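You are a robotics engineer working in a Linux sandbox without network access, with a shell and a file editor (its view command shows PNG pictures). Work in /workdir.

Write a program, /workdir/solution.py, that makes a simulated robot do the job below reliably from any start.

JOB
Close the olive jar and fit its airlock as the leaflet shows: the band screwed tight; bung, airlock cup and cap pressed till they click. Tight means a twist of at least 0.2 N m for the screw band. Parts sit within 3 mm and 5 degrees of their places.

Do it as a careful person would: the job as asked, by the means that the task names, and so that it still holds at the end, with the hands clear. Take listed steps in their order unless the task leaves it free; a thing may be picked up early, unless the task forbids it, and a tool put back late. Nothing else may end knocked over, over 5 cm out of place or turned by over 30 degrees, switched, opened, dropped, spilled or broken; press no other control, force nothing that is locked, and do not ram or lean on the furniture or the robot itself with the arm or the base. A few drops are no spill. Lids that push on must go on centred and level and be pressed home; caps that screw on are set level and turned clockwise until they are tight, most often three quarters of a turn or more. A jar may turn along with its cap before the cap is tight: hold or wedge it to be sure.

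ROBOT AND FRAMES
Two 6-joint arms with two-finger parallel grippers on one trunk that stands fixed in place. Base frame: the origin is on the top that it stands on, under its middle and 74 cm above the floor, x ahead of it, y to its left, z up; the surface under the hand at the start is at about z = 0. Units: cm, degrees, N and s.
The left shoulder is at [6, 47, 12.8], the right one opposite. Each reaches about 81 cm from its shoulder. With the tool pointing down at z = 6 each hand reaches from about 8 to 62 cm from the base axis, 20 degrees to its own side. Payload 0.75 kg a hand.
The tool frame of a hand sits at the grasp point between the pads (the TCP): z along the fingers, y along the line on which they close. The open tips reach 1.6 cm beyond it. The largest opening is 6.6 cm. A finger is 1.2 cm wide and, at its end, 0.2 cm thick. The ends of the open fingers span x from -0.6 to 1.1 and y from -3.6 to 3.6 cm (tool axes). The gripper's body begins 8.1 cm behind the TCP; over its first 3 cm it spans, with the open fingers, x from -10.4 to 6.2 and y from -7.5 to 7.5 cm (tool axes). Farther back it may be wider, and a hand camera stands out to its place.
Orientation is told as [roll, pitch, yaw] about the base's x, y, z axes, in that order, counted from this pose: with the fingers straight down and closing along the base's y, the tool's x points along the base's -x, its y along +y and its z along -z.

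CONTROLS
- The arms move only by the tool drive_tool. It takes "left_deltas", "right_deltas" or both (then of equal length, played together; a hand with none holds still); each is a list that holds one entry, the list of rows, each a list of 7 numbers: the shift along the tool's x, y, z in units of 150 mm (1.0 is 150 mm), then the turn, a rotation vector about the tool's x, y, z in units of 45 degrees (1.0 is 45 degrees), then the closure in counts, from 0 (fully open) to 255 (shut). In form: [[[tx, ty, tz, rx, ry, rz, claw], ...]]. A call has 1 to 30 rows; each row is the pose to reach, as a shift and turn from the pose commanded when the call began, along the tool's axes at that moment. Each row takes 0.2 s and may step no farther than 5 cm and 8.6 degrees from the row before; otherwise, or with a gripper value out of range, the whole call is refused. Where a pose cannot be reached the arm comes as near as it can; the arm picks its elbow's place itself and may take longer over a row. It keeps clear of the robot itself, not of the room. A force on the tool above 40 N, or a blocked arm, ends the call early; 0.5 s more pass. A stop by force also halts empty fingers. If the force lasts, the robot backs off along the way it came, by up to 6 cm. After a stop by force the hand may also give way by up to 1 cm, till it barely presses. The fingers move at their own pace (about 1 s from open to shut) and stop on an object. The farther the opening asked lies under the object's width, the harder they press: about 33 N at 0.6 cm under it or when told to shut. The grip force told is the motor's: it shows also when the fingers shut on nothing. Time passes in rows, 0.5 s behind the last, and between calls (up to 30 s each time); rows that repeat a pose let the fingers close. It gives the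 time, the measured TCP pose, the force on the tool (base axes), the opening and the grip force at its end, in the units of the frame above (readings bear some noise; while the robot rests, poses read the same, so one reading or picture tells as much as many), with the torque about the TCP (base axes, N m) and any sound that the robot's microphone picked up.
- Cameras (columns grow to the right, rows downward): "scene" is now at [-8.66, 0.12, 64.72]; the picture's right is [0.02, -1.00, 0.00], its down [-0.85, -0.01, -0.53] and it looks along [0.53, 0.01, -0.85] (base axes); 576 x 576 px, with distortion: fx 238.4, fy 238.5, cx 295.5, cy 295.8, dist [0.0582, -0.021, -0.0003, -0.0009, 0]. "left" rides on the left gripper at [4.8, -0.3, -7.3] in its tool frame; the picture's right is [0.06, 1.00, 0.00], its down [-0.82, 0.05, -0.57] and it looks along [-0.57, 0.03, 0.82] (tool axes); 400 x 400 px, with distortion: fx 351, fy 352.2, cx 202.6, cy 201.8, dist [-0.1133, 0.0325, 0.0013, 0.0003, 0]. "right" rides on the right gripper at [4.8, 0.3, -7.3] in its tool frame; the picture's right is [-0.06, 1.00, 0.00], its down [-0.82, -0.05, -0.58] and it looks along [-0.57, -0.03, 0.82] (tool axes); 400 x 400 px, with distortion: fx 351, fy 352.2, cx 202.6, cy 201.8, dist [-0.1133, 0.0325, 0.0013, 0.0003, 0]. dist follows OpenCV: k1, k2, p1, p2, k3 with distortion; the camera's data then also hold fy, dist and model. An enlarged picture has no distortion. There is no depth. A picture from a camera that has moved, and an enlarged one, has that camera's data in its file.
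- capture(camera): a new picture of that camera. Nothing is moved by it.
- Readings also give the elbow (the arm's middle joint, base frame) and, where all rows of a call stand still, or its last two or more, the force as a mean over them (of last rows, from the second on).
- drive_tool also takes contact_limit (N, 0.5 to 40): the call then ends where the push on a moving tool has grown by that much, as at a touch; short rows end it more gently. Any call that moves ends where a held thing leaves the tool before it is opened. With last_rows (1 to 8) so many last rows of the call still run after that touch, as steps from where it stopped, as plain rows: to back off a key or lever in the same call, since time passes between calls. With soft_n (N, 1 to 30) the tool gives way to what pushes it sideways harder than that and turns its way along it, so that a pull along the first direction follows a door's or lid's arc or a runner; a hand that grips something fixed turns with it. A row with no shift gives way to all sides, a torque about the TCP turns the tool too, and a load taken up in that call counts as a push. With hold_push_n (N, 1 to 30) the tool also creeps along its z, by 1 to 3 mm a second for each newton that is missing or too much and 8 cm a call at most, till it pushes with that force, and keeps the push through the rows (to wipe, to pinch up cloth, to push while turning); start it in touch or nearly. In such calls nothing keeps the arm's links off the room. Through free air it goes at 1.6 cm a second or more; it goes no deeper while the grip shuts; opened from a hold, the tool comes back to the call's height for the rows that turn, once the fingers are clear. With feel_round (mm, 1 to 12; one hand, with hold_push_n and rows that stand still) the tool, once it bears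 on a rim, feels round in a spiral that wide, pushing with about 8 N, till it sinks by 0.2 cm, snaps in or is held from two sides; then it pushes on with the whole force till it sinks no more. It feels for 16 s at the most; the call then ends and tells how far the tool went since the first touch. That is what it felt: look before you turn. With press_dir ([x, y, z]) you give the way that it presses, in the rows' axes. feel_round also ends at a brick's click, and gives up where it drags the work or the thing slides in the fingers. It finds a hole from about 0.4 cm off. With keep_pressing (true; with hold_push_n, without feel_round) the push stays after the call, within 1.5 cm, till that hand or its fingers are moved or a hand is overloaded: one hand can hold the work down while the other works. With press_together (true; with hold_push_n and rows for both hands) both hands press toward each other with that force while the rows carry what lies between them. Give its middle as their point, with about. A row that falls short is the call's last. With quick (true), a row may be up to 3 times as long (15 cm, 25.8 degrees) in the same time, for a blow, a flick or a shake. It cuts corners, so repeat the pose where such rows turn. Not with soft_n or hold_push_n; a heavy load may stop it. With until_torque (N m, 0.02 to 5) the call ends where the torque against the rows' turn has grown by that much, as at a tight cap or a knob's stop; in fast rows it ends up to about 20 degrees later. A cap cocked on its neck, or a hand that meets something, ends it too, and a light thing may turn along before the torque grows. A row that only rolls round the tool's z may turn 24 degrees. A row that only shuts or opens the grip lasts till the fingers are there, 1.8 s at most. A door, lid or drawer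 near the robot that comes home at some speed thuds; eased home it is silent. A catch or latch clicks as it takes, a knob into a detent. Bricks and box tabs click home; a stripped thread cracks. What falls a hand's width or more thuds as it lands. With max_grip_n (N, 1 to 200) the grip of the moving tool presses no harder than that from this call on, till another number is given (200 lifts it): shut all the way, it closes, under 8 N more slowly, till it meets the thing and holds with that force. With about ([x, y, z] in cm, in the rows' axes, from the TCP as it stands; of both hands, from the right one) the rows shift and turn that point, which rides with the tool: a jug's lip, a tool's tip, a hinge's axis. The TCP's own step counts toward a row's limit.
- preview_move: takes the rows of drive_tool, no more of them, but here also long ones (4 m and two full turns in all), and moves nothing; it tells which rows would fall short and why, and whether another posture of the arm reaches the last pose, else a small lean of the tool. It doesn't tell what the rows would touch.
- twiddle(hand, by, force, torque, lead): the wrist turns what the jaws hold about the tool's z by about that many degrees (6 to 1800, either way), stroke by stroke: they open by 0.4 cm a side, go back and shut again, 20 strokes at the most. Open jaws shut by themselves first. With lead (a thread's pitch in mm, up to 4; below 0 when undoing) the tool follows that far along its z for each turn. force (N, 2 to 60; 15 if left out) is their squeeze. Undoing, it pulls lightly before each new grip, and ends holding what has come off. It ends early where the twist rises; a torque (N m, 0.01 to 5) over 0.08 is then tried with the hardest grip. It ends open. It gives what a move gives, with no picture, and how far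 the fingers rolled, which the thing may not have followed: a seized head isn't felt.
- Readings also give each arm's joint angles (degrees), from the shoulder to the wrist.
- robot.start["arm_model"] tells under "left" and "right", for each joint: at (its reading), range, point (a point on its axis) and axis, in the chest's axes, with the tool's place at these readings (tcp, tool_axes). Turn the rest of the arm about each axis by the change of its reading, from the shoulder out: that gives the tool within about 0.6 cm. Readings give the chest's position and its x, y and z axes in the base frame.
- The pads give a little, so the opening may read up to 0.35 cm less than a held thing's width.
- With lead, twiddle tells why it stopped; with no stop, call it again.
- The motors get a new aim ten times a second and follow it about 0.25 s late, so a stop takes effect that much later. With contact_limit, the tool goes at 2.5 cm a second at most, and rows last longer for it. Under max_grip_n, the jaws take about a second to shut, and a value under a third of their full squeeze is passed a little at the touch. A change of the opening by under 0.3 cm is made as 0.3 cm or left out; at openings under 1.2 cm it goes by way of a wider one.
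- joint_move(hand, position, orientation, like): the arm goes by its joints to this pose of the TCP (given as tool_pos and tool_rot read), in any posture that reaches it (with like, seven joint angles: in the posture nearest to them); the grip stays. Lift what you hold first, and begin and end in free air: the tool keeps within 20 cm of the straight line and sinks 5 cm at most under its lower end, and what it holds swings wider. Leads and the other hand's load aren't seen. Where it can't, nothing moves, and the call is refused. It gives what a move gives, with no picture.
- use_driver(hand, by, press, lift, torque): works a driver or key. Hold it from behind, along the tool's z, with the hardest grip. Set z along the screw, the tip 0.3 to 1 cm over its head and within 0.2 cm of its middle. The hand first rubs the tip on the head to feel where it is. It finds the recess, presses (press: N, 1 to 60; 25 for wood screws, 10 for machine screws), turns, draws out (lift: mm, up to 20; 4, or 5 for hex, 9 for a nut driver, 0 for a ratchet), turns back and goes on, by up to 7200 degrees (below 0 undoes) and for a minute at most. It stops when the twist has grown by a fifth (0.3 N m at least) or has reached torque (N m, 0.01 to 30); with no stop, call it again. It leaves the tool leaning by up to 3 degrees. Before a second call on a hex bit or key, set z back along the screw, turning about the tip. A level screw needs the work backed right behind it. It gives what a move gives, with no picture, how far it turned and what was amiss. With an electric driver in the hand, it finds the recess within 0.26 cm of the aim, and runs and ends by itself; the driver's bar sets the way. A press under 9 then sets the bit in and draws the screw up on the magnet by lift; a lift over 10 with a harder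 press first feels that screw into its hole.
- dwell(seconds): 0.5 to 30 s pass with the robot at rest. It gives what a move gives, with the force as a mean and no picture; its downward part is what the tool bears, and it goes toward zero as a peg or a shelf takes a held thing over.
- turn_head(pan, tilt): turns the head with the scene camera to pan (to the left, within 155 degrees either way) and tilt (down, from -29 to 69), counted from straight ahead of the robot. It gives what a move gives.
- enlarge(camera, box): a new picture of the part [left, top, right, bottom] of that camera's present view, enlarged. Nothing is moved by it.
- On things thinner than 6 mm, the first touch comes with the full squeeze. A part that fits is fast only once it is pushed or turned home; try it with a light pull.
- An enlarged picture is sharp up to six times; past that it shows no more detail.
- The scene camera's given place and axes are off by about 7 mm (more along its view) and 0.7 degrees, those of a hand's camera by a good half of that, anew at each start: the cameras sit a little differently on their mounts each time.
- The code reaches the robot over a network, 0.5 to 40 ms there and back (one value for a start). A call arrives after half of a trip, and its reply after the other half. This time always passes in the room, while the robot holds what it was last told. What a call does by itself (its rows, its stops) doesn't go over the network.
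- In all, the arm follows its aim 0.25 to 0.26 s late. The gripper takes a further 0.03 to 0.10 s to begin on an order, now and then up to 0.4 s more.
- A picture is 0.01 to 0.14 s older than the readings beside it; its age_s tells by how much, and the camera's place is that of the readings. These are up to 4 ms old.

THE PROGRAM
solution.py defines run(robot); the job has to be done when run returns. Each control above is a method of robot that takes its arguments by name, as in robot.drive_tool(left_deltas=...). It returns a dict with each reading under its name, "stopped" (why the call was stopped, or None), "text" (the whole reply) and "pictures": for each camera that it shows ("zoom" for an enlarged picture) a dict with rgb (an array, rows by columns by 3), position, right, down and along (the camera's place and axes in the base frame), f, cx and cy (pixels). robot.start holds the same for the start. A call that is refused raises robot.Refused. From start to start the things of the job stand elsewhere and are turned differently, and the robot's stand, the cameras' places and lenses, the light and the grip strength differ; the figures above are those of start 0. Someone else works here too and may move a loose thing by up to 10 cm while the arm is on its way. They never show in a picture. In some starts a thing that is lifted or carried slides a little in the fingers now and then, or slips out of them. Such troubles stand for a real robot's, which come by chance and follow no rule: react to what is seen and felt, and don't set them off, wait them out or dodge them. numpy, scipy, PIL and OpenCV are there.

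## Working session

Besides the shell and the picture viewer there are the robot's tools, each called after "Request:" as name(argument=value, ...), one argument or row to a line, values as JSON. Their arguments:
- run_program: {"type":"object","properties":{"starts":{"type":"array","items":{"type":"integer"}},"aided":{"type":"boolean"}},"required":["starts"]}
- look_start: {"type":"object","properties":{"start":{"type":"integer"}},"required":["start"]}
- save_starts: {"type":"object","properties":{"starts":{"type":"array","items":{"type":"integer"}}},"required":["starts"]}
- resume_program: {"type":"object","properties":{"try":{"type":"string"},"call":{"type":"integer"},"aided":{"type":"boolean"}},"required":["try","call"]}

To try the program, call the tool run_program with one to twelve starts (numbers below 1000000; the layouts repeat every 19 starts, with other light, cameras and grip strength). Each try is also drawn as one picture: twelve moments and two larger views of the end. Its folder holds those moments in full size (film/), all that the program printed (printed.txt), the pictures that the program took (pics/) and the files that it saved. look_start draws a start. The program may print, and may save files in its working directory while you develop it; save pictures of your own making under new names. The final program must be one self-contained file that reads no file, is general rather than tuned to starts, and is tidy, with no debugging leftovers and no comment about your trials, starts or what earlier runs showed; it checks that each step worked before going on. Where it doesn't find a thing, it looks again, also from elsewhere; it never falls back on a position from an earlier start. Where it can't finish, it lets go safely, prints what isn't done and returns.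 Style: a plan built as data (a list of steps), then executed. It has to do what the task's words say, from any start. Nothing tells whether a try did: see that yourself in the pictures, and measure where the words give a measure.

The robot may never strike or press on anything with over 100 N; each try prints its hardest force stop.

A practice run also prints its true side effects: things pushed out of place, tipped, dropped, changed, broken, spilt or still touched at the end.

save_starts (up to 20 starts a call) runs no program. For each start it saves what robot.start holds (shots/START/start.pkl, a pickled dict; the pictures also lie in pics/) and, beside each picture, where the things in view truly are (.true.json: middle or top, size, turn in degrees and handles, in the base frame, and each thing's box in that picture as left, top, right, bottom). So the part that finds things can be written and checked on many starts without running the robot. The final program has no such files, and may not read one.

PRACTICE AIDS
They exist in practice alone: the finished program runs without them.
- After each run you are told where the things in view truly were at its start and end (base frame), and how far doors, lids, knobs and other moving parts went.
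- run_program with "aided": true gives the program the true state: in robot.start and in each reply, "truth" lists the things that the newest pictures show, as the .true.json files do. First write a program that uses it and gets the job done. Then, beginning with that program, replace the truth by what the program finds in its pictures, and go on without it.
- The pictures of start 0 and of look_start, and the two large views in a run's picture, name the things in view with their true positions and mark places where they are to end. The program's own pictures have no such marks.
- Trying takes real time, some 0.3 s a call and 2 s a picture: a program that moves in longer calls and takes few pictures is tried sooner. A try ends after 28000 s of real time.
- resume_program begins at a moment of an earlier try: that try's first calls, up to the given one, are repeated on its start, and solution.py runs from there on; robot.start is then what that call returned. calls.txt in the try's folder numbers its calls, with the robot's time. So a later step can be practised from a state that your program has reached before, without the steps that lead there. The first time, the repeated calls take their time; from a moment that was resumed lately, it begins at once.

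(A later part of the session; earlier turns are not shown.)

```bash
cd /workdir; ls; ls src dev; wc -l src/*.py solution.py; ls runs | tail -5
```

```text
__pycache__
dev
m1.png
m2.png
pics
runs
shots
solution.py
src
src_023
start0
dev:
dbg.py
dbgroute.py
e1.py
e10.py
e2.py
e3.py
e4.py
e5.py
e6.py
e7.py
e8.py
e9.py
ed.py
env.py
feas.py
full.py
lib0.py
mk.sh
mont.py
prof.py
sh.py
sim.py
sq.py
t1.py
t10.py
t11.py
t12.py
t13.py
t14.py
t15.py
t16.py
t17.py
t18.py
t19.py
t2.py
t20.py
t21.py
t22.py
t23.py
t3.py
t4.py
t5.py
t6.py
t7.py
t8.py
t9.py
x_bung.py
x_jm.py
x_three.py

src:
a_head.py
b_parts.py
c_vision.py
d_chart.py
e_arm.py
f_room.py
g_plan.py
h_job.py
    71 src/a_head.py
    48 src/b_parts.py
   413 src/c_vision.py
   124 src/d_chart.py
   352 src/e_arm.py
    97 src/f_room.py
    76 src/g_plan.py
   562 src/h_job.py
  1862 solution.py
  3605 total
030_start7
031_start7
032_start7
033_start7
034_start7
```

```bash
cd /workdir; cat src/a_head.py src/b_parts.py src/g_plan.py; cat dev/mk.sh dev/full.py
```

```text
"""Close the olive jar and fit its airlock, in the order of the leaflet.

Every part is a surface of revolution.  Its pose is found by fitting the edges of its model to a
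picture.  The hand's camera sees the held part and its seat at once, so the errors of the arm's
readings drop out of the alignment.  Units: cm, degrees, N.
"""
from copy import copy
from dataclasses import dataclass, field, replace
from itertools import chain, product

import cv2
import numpy as np
from scipy.ndimage import map_coordinates
from scipy.spatial.transform import Rotation

UP = np.array([0.0, 0.0, 1.0])


# ---------------------------------------------------------------- geometry

def unit(v):
    v = np.asarray(v, float)
    return v / np.maximum(np.linalg.norm(v, axis=-1, keepdims=True), 1e-12)


def turn(vector):
    """Rotation matrix of a rotation vector in degrees."""
    return Rotation.from_rotvec(np.radians(vector)).as_matrix()


def turn_vector(matrix):
    return np.degrees(Rotation.from_matrix(matrix).as_rotvec())


def angle(a, b):
    return float(np.degrees(np.arctan2(np.linalg.norm(np.cross(a, b)), np.dot(a, b))))


def swing(a, b):
    """Smallest rotation vector that takes direction a to direction b."""
    return unit(np.cross(a, b)) * angle(a, b)


def heading(degrees):
    return np.array([np.cos(np.radians(degrees)), np.sin(np.radians(degrees)), 0.0])


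def slanted(slant, azimuth):
    """The direction so many degrees from upright, towards an azimuth."""
    return np.cos(np.radians(slant)) * UP + np.sin(np.radians(slant)) * heading(azimuth)


def bearing(v):
    return float(np.degrees(np.arctan2(v[1], v[0])))


def flat(v):
    return np.asarray(v, float) * (1, 1, 0)


def sideways(v):
    return float(np.hypot(v[0], v[1]))


def spread(points, reach):
    return np.vstack([points + step for step in np.vstack([np.eye(3), -np.eye(3)]) * reach])


def ramp(x, low, high):
    return np.clip((x - low) / (high - low), 0.0, 1.0)

# ---------------------------------------------------------------- the parts

@dataclass(frozen=True)
class Shape:
    """A part as it looks."""
    profile: tuple              # closed and counter-clockwise, as (radius, height)
    tint: tuple                 # logs against the table: red over green, blue over green, least brightness
    rests: tuple = (0,)         # slants of its axis with which it can rest on a level top, the usual one first
    ovals: tuple = (0.0,)       # shares of its width by which it may give in a grip

    @property
    def radius(self):
        return max(r for r, _ in self.profile)

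    @property
    def height(self):
        return max(z for _, z in self.profile)

    def foot_height(self, slant):
        """How high its foot is when it touches a level top at that slant."""
        return max(r * np.sin(np.radians(slant)) - z * np.cos(np.radians(slant)) for r, z in self.profile)


SHAPES = {
    "glass": Shape(((0, 0), (5.3, 0), (5.75, 0.5), (5.75, 11.3), (4.9, 12.9), (2.6, 14.2), (2.6, 16.5), (0, 16.5)),
                   (-0.13, 0.1, -1.6)),
    "jar": Shape(((2.27, 16.49), (2.6, 16.49), (2.6, 16.5), (2.27, 16.5)), (-0.13, 0.33, -0.35)),
    "weight": Shape(((0, 0), (1.95, 0), (2.1, 0.15), (2.1, 0.9), (0.7, 0.9), (0.7, 1.7), (0.9, 1.86), (0.9, 2.5),
                     (0.75, 2.65), (0, 2.65)),
                    (-0.42, 0.76, -1.6), (0, 127, 180)),
    "seal": Shape(((1.88, 0), (2.08, 0), (2.18, 0.1), (2.18, 0.6), (2.6, 0.6), (2.6, 0.8), (1.88, 0.8)),
                  (0.55, -0.55, -1.6), (0, 180)),
    "lid": Shape(((0.95, 0), (1.7, 0), (1.82, 0.12), (1.82, 0.6), (2.6, 0.6), (2.6, 0.78), (1.29, 0.78), (1.29, 2.2),
                  (1.05, 2.2), (0.95, 2.1)),
                 (-0.13, 0.28, -1.6), (0, 133, 180)),
    "band": Shape(((2.72, 0), (3.0, 0), (3.0, 1.68), (2.88, 1.8), (2.2, 1.8), (2.2, 1.61), (2.72, 1.61)),
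                  (0.18, -0.8, -1.6), (0, 90, 180)),
    "bung": Shape(((0.48, 0), (0.8, 0), (0.92, 0.2), (0.92, 1.2), (1.4, 1.2), (1.4, 2.5), (1.3, 2.6), (0.615, 2.6),
                   (0.48, 2.465)),
                  (1.05, 0.0, -1.6), (0, 64, 90, 180), (0.0, 0.07, 0.14, 0.2)),
    "cup": Shape(((0, 0), (0.32, 0), (0.44, 0.12), (0.44, 1.8), (1.72, 1.8), (1.8, 1.88), (1.8, 7.02), (1.67, 7.02),
                  (1.61, 6.96), (1.61, 2.0), (0, 2.0)),
                 (-0.21, 0.35, -1.6), (90, 180)),
    "float": Shape(((0.945, 0), (1.1, 0), (1.1, 3.27), (0.97, 3.4), (0, 3.4), (0, 3.2), (0.945, 3.2)),
                   (0.01, -0.98, -1.6), (0, 90, 180)),
    "cap": Shape(((1.85, 0), (2.09, 0), (2.09, 1.13), (2.02, 1.2), (0, 1.2), (0, 1.0), (1.85, 1.0)),
                 (-0.98, -0.45, -1.6), (0, 90, 180)),
}


# ---------------------------------------------------------------- the plan

@dataclass(frozen=True)
class Part:
    """How a part is held and where it belongs."""
    name: str
    seat: float                 # height of its foot above the jar's when it is home
    entry: float                # the same where it first meets what lies below
    sits_on: tuple              # what the camera aims by; it goes into or over the last of them
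    pinch: float                # where the pads take it, above its foot
    width: float                # how wide it is there
    upset: tuple                # pinch and width when it has fallen over
    force: float                # the grip
    push: float = 0.0           # the push with which it is set in
    feel: float = 0.0           # how many mm wide the hand feels round if it catches on a rim
    short: float = 0.0          # how far above its seat the hand stops
    proud: float = 0.4          # how high it may still stand when it is let go
    play: float = 0.4           # how far off the axis it may be then
    astray: float = 0.45        # how far off the axis it may be once it is let go
    askew: float = 8.0          # how far from upright it may be then
    release: float = 1.0        # how far the fingers open to let it go
    tips: float = 0.0           # the opening with which the finger tips press on its top
    aside: float = 0.0          # the pinch's distance from its axis
    bite: float = 0.4           # how far the finger tips pass the pinch
    past: tuple = (0.5, 3.3, 11.0)      # where in the tool's frame the camera sees the jar's top past it
    look: tuple = (1.6, 0.0)            # how far above its entry and how far back it waits for a close look
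    pitches: tuple = (15, 20, 25, 30, 10, 5, 0)     # angles between its axis and the tool, the best first

    @property
    def top(self):
        return self.seat + SHAPES[self.name].height

    def suiting(self, body):
        """The hold for the way the body lies."""
        return replace(self, pinch=self.upset[0], width=self.upset[1], force=8.0) if body.upset else self

    def pose(self, body, axes, clear=0.0):
        """The TCP's pose for holding the body, raised by clear."""
        pinch = body.at(self.pinch) + self.aside * axes[:, 1]
        return pinch - (FINGER_TIP - self.bite) * axes[:, 2] + clear * UP, axes


PARTS = {part.name: part for part in (
    Part("weight", 13.08, 16.5, ("jar",), 1.9, 1.8, (0.45, 4.2), 30.0,
         proud=0.6, play=0.2, astray=0.28, askew=5.0, release=0.6, pitches=(5, 10, 15, 0, 20, 25)),
    Part("seal", 15.9, 16.5, ("jar",), 0.75, 0.7, (0.2, 0.7), 8.0,
         push=6.0, proud=1.0, play=0.45, askew=12.0, release=0.8, tips=4.2, aside=2.24),
    Part("lid", 16.1, 16.7, ("seal",), 1.65, 2.58, (0.69, 5.2), 30.0,
         push=4.0, feel=2.0, play=0.3, askew=3.5),
    Part("band", 15.27, 16.9, ("seal", "lid"), 0.85, 6.0, (0.45, 6.0), 30.0,
         feel=3.0, short=0.65, proud=1.05, play=0.3, askew=5.0, past=(-3.0, 0.0, 6.5),
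         pitches=(5, 0, 10, -10, -15, -20, 15, 20, 25)),
    Part("bung", 17.1, 18.3, ("band", "lid"), 1.9, 2.8, (1.7, 2.8), 30.0,
         feel=4.0, short=0.55, proud=0.85, askew=12.0, tips=1.7),
    Part("cup", 17.9, 19.7, ("bung",), 2.45, 3.6, (2.6, 3.6), 15.0,
         short=0.1, proud=1.2, release=1.5, tips=3.15, bite=0.8, past=(-1.0, 4.5, 11.0), look=(0.6, 2.0),
         pitches=(55, 60)),
    Part("float", 20.35, 24.9, ("bung", "cup"), 3.1, 2.2, (2.0, 2.2), 8.0,
         short=2.15, proud=2.8, play=0.13, astray=0.8, release=0.4),
    Part("cap", 23.98, 24.9, ("bung", "cup"), 0.8, 4.18, (0.3, 4.18), 8.0,
         push=3.0, proud=0.7, tips=2.5),
)}
ORDER = list(PARTS)

PLAN = [
    ("put", "weight"),
    ("put", "seal"), ("flatten", "seal"),
    ("put", "lid"),
    ("put", "band"), ("screw", "band"),
    ("put", "bung"), ("click", "bung"),
    ("put", "cup"), ("click", "cup"),
    ("put", "float"), ("centre", "float"),
    ("put", "cap"), ("click", "cap"),
]
#!/bin/bash
cd /workdir; cat src/[a-y]_*.py dev/dbg.py "${@/#/dev/}" > solution.py; python3 -m py_compile solution.py
_run=run
def run(robot):
    try: _run(robot)
    except Exception: pr(traceback.format_exc()); print(traceback.format_exc()[-300:])
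    finally: dump()
```

Request:
run_program(
  starts=[1,2,3,4,5,7,8,9,11,13,15,18],
  aided=true,
)

```text
start 1: the program ran to its end; ended at 818 s after 434 calls; force stops 0; side effects: none; picture: runs/035_start1/film.png
truly, at the start (base frame, cm): olive jar middle [28.0, 5.3, 8.3], turned -153.0 degrees; stoneware weight middle [41.1, 17.2, 1.3], turned -14.0 degrees; rubber seal middle [14.6, 14.8, 0.4], turned 10.0 degrees; lid with a hole middle [20.1, 35.6, 1.1], turned -76.0 degrees; airlock float middle [31.3, -20.0, 1.7], turned 24.0 degrees; screw band middle [35.9, 27.4, 0.9], turned -48.0 degrees; rubber bung middle [16.6, -4.5, 1.3], turned 22.0 degrees; airlock cup middle [42.1, -32.5, 1.8], turned -155.0 degrees; airlock cap middle [40.7, 1.5, 0.6], turned 9.0 degrees; airlock holder middle [35.5, -11.0, 1.1], turned -90.0 degrees; leaflet middle [56.6, 26.9, 13.3], turned -90.0 degrees
truly, at the end (base frame, cm): olive jar middle [27.1, 6.3, 8.3], turned -169.0 degrees; lid with a hole middle [27.1, 6.3, 17.2], turned 115.0 degrees; screw band middle [27.1, 6.3, 16.2], turned 63.0 degrees; rubber bung middle [27.1, 6.3, 18.4], turned -28.0 degrees; airlock cup middle [27.1, 6.3, 21.4], turned -103.0 degrees; airlock cap middle [27.1, 6.3, 24.6], turned -34.0 degrees; leaflet middle [56.6, 26.9, 13.3], turned -90.0 degrees
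done

start 2: the program ran to its end; ended at 809 s after 406 calls; force stops 0; side effects: none; picture: runs/035_start2/film.png
truly, at the start (base frame, cm): olive jar middle [28.8, -4.4, 8.3], turned -92.0 degrees; stoneware weight middle [10.5, 6.9, 1.3], turned 84.0 degrees; rubber seal middle [19.1, 23.4, 0.4], turned -59.0 degrees; lid with a hole middle [43.6, 2.6, 1.1], turned 43.0 degrees; airlock float middle [29.1, -16.4, 1.7], turned -14.0 degrees; screw band middle [32.6, 16.7, 0.9], turned 0.0 degrees; rubber bung middle [46.8, -14.0, 1.3], turned 47.0 degrees; airlock cup middle [21.3, 5.3, 1.8], turned -85.0 degrees; airlock cap middle [17.5, -9.9, 0.6], turned 17.0 degrees; airlock holder middle [35.5, -21.0, 1.1], turned -90.0 degrees; leaflet middle [61.9, 25.5, 13.3], turned -89.0 degrees
truly, at the end (base frame, cm): olive jar middle [29.0, -5.7, 8.3], turned -107.0 degrees; stoneware weight middle [29.1, -5.5, 14.4], turned -29.0 degrees; lid with a hole middle [28.9, -5.6, 17.2], turned 42.0 degrees; screw band middle [29.0, -5.7, 16.2], turned 144.0 degrees; rubber bung middle [28.9, -5.6, 18.4], turned 88.0 degrees; airlock cup middle [28.9, -5.6, 21.4], turned -37.0 degrees; airlock cap middle [28.9, -5.6, 24.6], turned 111.0 degrees; airlock holder middle [35.5, -21.0, 1.1], turned -90.0 degrees; leaflet middle [61.9, 25.5, 13.3], turned -89.0 degrees
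done

start 3: the program ran to its end; ended at 1443 s after 805 calls; force stops 0; side effects: none; picture: runs/035_start3/film.png
truly, at the start (base frame, cm): olive jar middle [30.0, 2.2, 8.3], turned 95.0 degrees; stoneware weight middle [27.4, 18.5, 1.3], turned -40.0 degrees; rubber seal middle [18.6, 24.5, 0.4], turned 110.0 degrees; lid with a hole middle [10.9, 8.9, 1.1], turned 177.0 degrees; airlock float middle [17.8, 3.7, 1.7], turned -43.0 degrees; screw band middle [22.5, 35.8, 0.9], turned -10.0 degrees; rubber bung middle [23.0, -27.5, 1.3], turned 99.0 degrees; airlock cup middle [7.6, -15.1, 1.8], turned 94.0 degrees; airlock cap middle [23.4, -20.8, 0.6], turned -115.0 degrees; airlock holder middle [20.5, -11.0, 1.1], turned -90.0 degrees; leaflet middle [47.2, 36.7, 13.3], turned -103.0 degrees
truly, at the end (base frame, cm): olive jar middle [29.9, 2.2, 8.3], turned 94.0 degrees; stoneware weight middle [29.7, 2.3, 14.4], turned -65.0 degrees; lid with a hole middle [29.7, 2.2, 17.2], turned -163.0 degrees; airlock float middle [29.5, 2.4, 22.1], turned -46.0 degrees; screw band middle [29.9, 2.2, 16.2], turned -109.0 degrees; rubber bung middle [29.7, 2.2, 18.4], turned 104.0 degrees; airlock cup middle [29.7, 2.2, 21.4], turned -142.0 degrees; airlock cap middle [23.4, -20.8, 0.6], turned -115.0 degrees; leaflet middle [47.2, 36.7, 13.3], turned -103.0 degrees
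centre float: the float is not where it was expected
centre float: the float is not where it was expected
centre float: the float is not where it was expected
centre float: the float is not where it was expected
centre float: the float is not where it was expected
centre float: the float is not where it was expected
centre float: the float is not where it was expected
centre float: the float is not where it was expected
centre float: the float is not where it was expected
centre float: the float is not where it was expected
centre float: the float is not where it was expected
centre float: the float is not where it was expected
centre float: the float is not where it was expected
centre float: the float is not where it was expected
centre float: the float is not where it was expected
centre float: the float is not where it was expected
centre float: the float is not where it was expected
centre float: the float is not where it was expected
centre float: the float is not where it was expected
centre float: the float is not where it was expected
centre float: the float is not where it was expected
centre float: the float is not where it was expected
centre float: the float is not where it was expected
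centre float: the float is not where it was expected
not done: centre float, put cap, click cap

start 4: the program ran to its end; ended at 853 s after 434 calls; force stops 0; side effects: none; picture: runs/035_start4/film.png
truly, at the start (base frame, cm): olive jar middle [24.5, 10.4, 8.3], turned 9.0 degrees; stoneware weight middle [24.0, 27.7, 1.3], turned 175.0 degrees; rubber seal middle [9.1, 25.2, 0.4], turned -80.0 degrees; lid with a hole middle [38.2, 8.8, 1.1], turned 15.0 degrees; airlock float middle [13.2, -20.2, 1.7], turned -71.0 degrees; screw band middle [28.1, 36.6, 0.9], turned 87.0 degrees; rubber bung middle [15.6, -10.1, 1.3], turned 3.0 degrees; airlock cup middle [35.4, -18.6, 1.8], turned -22.0 degrees; airlock cap middle [23.2, -32.5, 0.6], turned 102.0 degrees; airlock holder middle [30.5, -6.0, 1.1], turned -90.0 degrees; leaflet middle [56.2, 28.3, 13.3], turned -91.0 degrees
truly, at the end (base frame, cm): olive jar middle [24.3, 10.6, 8.3], turned 5.0 degrees; stoneware weight middle [24.2, 10.5, 14.4], turned 154.0 degrees; lid with a hole middle [24.3, 10.5, 17.2], turned -67.0 degrees; screw band middle [24.3, 10.6, 16.2], turned -128.0 degrees; rubber bung middle [24.3, 10.5, 18.4], turned 8.0 degrees; airlock cup middle [24.3, 10.5, 21.4], turned -101.0 degrees; airlock cap middle [24.3, 10.5, 24.6], turned 156.0 degrees; leaflet middle [56.2, 28.3, 13.3], turned -91.0 degrees
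done

start 5: the program ran to its end; ended at 752 s after 382 calls; force stops 0; side effects: none; picture: runs/035_start5/film.png
truly, at the start (base frame, cm): olive jar middle [16.9, 6.6, 8.3], turned -31.0 degrees; stoneware weight middle [40.6, 13.2, 1.3], turned 30.0 degrees; rubber seal middle [20.3, 27.2, 0.4], turned 82.0 degrees; lid with a hole middle [43.3, -3.9, 1.1], turned -56.0 degrees; airlock float middle [22.7, -12.2, 1.7], turned -126.0 degrees; screw band middle [39.2, 32.7, 0.9], turned 96.0 degrees; rubber bung middle [25.5, -5.7, 1.3], turned 70.0 degrees; airlock cup middle [3.8, -15.4, 1.8], turned 140.0 degrees; airlock cap middle [43.4, -22.5, 0.6], turned 39.0 degrees; airlock holder middle [30.5, -16.0, 1.1], turned -90.0 degrees; leaflet middle [61.4, 16.5, 13.3], turned -82.0 degrees
truly, at the end (base frame, cm): olive jar middle [16.9, 6.7, 8.3], turned -32.0 degrees; lid with a hole middle [16.8, 6.6, 17.2], turned -28.0 degrees; screw band middle [16.9, 6.7, 16.2], turned -129.0 degrees; rubber bung middle [16.8, 6.6, 18.4], turned 48.0 degrees; airlock cup middle [16.8, 6.6, 21.4], turned -92.0 degrees; airlock cap middle [16.8, 6.6, 24.6], turned 80.0 degrees; airlock holder middle [30.5, -16.0, 1.1], turned -90.0 degrees
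done

start 7: the program ran to its end; ended at 1248 s after 644 calls; force stops 0; side effects: none; picture: runs/035_start7/film.png
truly, at the start (base frame, cm): olive jar middle [40.8, 3.8, 8.3], turned -9.0 degrees; stoneware weight middle [11.8, 16.8, 1.3], turned -127.0 degrees; rubber seal middle [29.3, 24.9, 0.4], turned 34.0 degrees; lid with a hole middle [33.9, 16.0, 1.1], turned 100.0 degrees; airlock float middle [39.1, -27.2, 1.7], turned 174.0 degrees; screw band middle [43.1, 31.6, 0.9], turned -55.0 degrees; rubber bung middle [25.8, -26.7, 1.3], turned 147.0 degrees; airlock cup middle [13.2, -20.2, 1.8], turned 118.0 degrees; airlock cap middle [14.7, -2.7, 0.6], turned -83.0 degrees; airlock holder middle [35.5, -11.0, 1.1], turned -90.0 degrees; leaflet middle [62.9, 25.3, 13.3], turned -98.0 degrees
truly, at the end (base frame, cm): olive jar middle [40.7, 3.8, 8.3], turned -9.0 degrees; stoneware weight middle [40.8, 3.7, 14.4], turned -101.0 degrees; rubber seal middle [40.6, 3.8, 16.3], turned 29.0 degrees; lid with a hole middle [40.7, 3.8, 17.2], turned 155.0 degrees; screw band middle [40.7, 3.8, 16.2], turned -17.0 degrees; rubber bung middle [40.7, 3.8, 18.4], turned -25.0 degrees; airlock cup middle [40.7, 3.8, 21.4], turned -119.0 degrees; airlock cap middle [40.7, 3.8, 24.6], turned -25.0 degrees
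screw band: the left arm does not reach its goal
centre float: the float is not where it was expected
centre float: the float is not where it was expected
centre float: the float is not where it was expected
centre float: the float is not where it was expected
centre float: the float is not where it was expected
centre float: the float is not where it was expected
centre float: the float is not where it was expected
done

start 8: the program ran to its end; ended at 882 s after 450 calls; force stops 0; side effects: none; picture: runs/035_start8/film.png
truly, at the start (base frame, cm): olive jar middle [27.6, -8.0, 8.3], turned -98.0 degrees; stoneware weight middle [12.9, 2.6, 1.3], turned 97.0 degrees; rubber seal middle [38.6, 0.1, 0.4], turned -93.0 degrees; lid with a hole middle [14.3, 29.9, 1.1], turned -12.0 degrees; airlock float middle [26.2, -34.2, 1.7], turned 27.0 degrees; screw band middle [38.4, 15.5, 0.9], turned 5.0 degrees; rubber bung middle [37.5, -32.8, 1.3], turned 27.0 degrees; airlock cup middle [45.3, -8.3, 1.8], turned 167.0 degrees; airlock cap middle [18.8, -21.5, 0.6], turned -34.0 degrees; airlock holder middle [35.5, -21.0, 1.1], turned -90.0 degrees
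truly, at the end (base frame, cm): olive jar middle [27.0, -8.7, 8.3], turned -105.0 degrees; lid with a hole middle [27.0, -8.6, 17.2], turned -153.0 degrees; screw band middle [27.0, -8.7, 16.2], turned 132.0 degrees; rubber bung middle [27.0, -8.6, 18.4], turned 53.0 degrees; airlock cup middle [27.0, -8.6, 21.4], turned 98.0 degrees; airlock cap middle [27.0, -8.6, 24.6], turned -64.0 degrees; airlock holder middle [35.5, -21.0, 1.1], turned -90.0 degrees
put cup: the left arm does not reach its goal
done

start 9: the program ran to its end; ended at 782 s after 407 calls; force stops 0; side effects: none; picture: runs/035_start9/film.png
truly, at the start (base frame, cm): olive jar middle [30.5, 10.1, 8.3], turned 67.0 degrees; stoneware weight middle [7.1, 28.3, 1.3], turned -146.0 degrees; rubber seal middle [37.9, 44.1, 0.4], turned 174.0 degrees; lid with a hole middle [36.5, 34.3, 1.1], turned -101.0 degrees; airlock float middle [41.1, 2.3, 1.7], turned 166.0 degrees; screw band middle [21.4, 31.7, 0.9], turned -154.0 degrees; rubber bung middle [37.7, 21.2, 1.3], turned -176.0 degrees; airlock cup middle [19.3, -6.1, 1.8], turned 166.0 degrees; airlock cap middle [30.0, -27.2, 0.6], turned -10.0 degrees; leaflet middle [59.9, 38.5, 13.3], turned -97.0 degrees; airlock holder middle [30.5, -6.0, 1.1], turned -90.0 degrees
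truly, at the end (base frame, cm): olive jar middle [30.0, 10.5, 8.3], turned 64.0 degrees; stoneware weight middle [29.8, 10.6, 14.4], turned -146.0 degrees; rubber seal middle [29.9, 10.6, 16.3], turned 116.0 degrees; lid with a hole middle [30.0, 10.5, 17.2], turned -160.0 degrees; screw band middle [30.0, 10.5, 16.2], turned -9.0 degrees; rubber bung middle [30.0, 10.5, 18.4], turned -153.0 degrees; airlock cup middle [30.0, 10.5, 21.4], turned -127.0 degrees; airlock cap middle [30.0, 10.5, 24.6], turned 51.0 degrees; leaflet middle [59.9, 38.5, 13.3], turned -97.0 degrees
put lid: the lid is not where it was expected
done

start 11: the program ran to its end; ended at 847 s after 443 calls; force stops 0; side effects: none; picture: runs/035_start11/film.png
truly, at the start (base frame, cm): olive jar middle [27.9, -6.1, 8.3], turned -101.0 degrees; stoneware weight middle [14.6, -19.1, 1.3], turned -106.0 degrees; rubber seal middle [27.0, 30.2, 0.4], turned -1.0 degrees; lid with a hole middle [39.1, 15.8, 1.1], turned 92.0 degrees; airlock float middle [7.2, -20.1, 1.7], turned 162.0 degrees; screw band middle [40.0, -2.3, 0.9], turned -165.0 degrees; rubber bung middle [53.2, -34.3, 1.3], turned 44.0 degrees; airlock cup middle [48.6, -15.4, 1.8], turned -63.0 degrees; airlock cap middle [22.1, -27.8, 0.6], turned -99.0 degrees; airlock holder middle [35.5, -21.0, 1.1], turned -90.0 degrees
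truly, at the end (base frame, cm): olive jar middle [27.9, -6.4, 8.3], turned -104.0 degrees; stoneware weight middle [27.8, -6.4, 14.4], turned -130.0 degrees; rubber seal middle [27.8, -6.4, 16.3], turned -17.0 degrees; lid with a hole middle [27.8, -6.3, 17.2], turned 65.0 degrees; screw band middle [27.9, -6.4, 16.2], turned 29.0 degrees; rubber bung middle [27.8, -6.3, 18.4], turned 94.0 degrees; airlock cup middle [27.8, -6.3, 21.4], turned -163.0 degrees; airlock cap middle [27.8, -6.3, 24.6], turned -88.0 degrees; airlock holder middle [35.5, -21.0, 1.1], turned -90.0 degrees
done

start 13: the program ran to its end; ended at 928 s after 459 calls; force stops 0; side effects: none; picture: runs/035_start13/film.png
truly, at the start (base frame, cm): olive jar middle [41.7, 5.1, 8.3], turned 17.0 degrees; stoneware weight middle [19.9, -7.4, 1.3], turned 83.0 degrees; rubber seal middle [41.8, 19.4, 0.4], turned -33.0 degrees; lid with a hole middle [26.1, 1.3, 1.1], turned 16.0 degrees; airlock float middle [35.9, -22.2, 1.7], turned -161.0 degrees; screw band middle [31.1, 40.0, 0.9], turned -33.0 degrees; rubber bung middle [54.0, -20.7, 1.3], turned -98.0 degrees; airlock cup middle [26.4, 15.6, 1.8], turned 99.0 degrees; airlock cap middle [16.1, -23.5, 0.6], turned -17.0 degrees; airlock holder middle [35.5, -11.0, 1.1], turned -90.0 degrees; leaflet middle [61.6, 30.4, 13.3], turned -92.0 degrees
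truly, at the end (base frame, cm): olive jar middle [41.5, 5.2, 8.3], turned 17.0 degrees; stoneware weight middle [41.4, 5.2, 14.4], turned 108.0 degrees; rubber seal middle [41.4, 5.3, 16.3], turned -25.0 degrees; lid with a hole middle [41.4, 5.3, 17.2], turned 1.0 degrees; screw band middle [41.5, 5.2, 16.2], turned -56.0 degrees; rubber bung middle [41.4, 5.3, 18.4], turned 64.0 degrees; airlock cup middle [41.4, 5.3, 21.4], turned 109.0 degrees; airlock cap middle [41.4, 5.3, 24.6], turned 28.0 degrees; leaflet middle [61.6, 30.4, 13.3], turned -92.0 degrees
screw band: the left arm does not reach its goal
put cap: the cap does not lie in its place
done

start 15: the program ran to its end; ended at 837 s after 444 calls; force stops 0; side effects: none; picture: runs/035_start15/film.png
truly, at the start (base frame, cm): olive jar middle [30.4, -3.0, 8.3], turned -150.0 degrees; stoneware weight middle [17.9, 6.8, 1.3], turned 53.0 degrees; rubber seal middle [31.3, 9.8, 0.4], turned -83.0 degrees; lid with a hole middle [48.5, -15.6, 1.1], turned 140.0 degrees; airlock float middle [19.7, -14.2, 1.7], turned -104.0 degrees; screw band middle [15.2, 19.0, 0.9], turned 57.0 degrees; rubber bung middle [42.8, 6.6, 1.3], turned 146.0 degrees; airlock cup middle [28.8, -42.5, 1.8], turned -51.0 degrees; airlock cap middle [12.4, -11.8, 0.6], turned 42.0 degrees; airlock holder middle [35.5, -21.0, 1.1], turned -90.0 degrees; leaflet middle [67.1, 17.5, 13.3], turned -83.0 degrees
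truly, at the end (base frame, cm): olive jar middle [30.4, -3.0, 8.3], turned -150.0 degrees; stoneware weight middle [30.4, -3.0, 14.4], turned 96.0 degrees; lid with a hole middle [30.3, -2.9, 17.2], turned 163.0 degrees; screw band middle [30.4, -3.0, 16.2], turned 78.0 degrees; rubber bung middle [30.3, -2.9, 18.4], turned 162.0 degrees; airlock cup middle [30.3, -2.9, 21.4], turned -108.0 degrees; airlock cap middle [30.3, -2.9, 24.6], turned 22.0 degrees; airlock holder middle [35.5, -21.0, 1.1], turned -90.0 degrees
put seal: the seal is not where it was expected
centre float: the float is not where it was expected
centre float: the float is not where it was expected
done

start 18: the program ran to its end; ended at 975 s after 494 calls; force stops 0; side effects: none; picture: runs/035_start18/film.png
truly, at the start (base frame, cm): olive jar middle [23.5, 8.9, 8.3], turned -70.0 degrees; stoneware weight middle [35.7, 3.2, 1.3], turned 142.0 degrees; rubber seal middle [24.8, 24.4, 0.4], turned 44.0 degrees; lid with a hole middle [20.5, 43.9, 1.1], turned 96.0 degrees; airlock float middle [50.3, -15.1, 1.7], turned 168.0 degrees; screw band middle [33.1, 35.6, 0.9], turned 3.0 degrees; rubber bung middle [14.9, -22.6, 1.3], turned 126.0 degrees; airlock cup middle [35.6, 19.1, 1.8], turned 167.0 degrees; airlock cap middle [43.4, -16.1, 0.6], turned 16.0 degrees; airlock holder middle [30.5, -6.0, 1.1], turned -90.0 degrees
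truly, at the end (base frame, cm): olive jar middle [23.4, 9.0, 8.3], turned -70.0 degrees; rubber seal middle [23.5, 9.1, 16.3], turned 13.0 degrees; lid with a hole middle [23.4, 9.0, 17.2], turned -38.0 degrees; screw band middle [23.4, 9.0, 16.2], turned 132.0 degrees; rubber bung middle [23.4, 9.0, 18.4], turned -38.0 degrees; airlock cup middle [23.4, 9.0, 21.4], turned 109.0 degrees; airlock cap middle [23.4, 9.0, 24.6], turned 89.0 degrees; leaflet middle [55.3, 41.2, 13.3], turned -81.0 degrees
put seal: the seal is not where it was expected
put cap: the cap does not lie in its place
done
```

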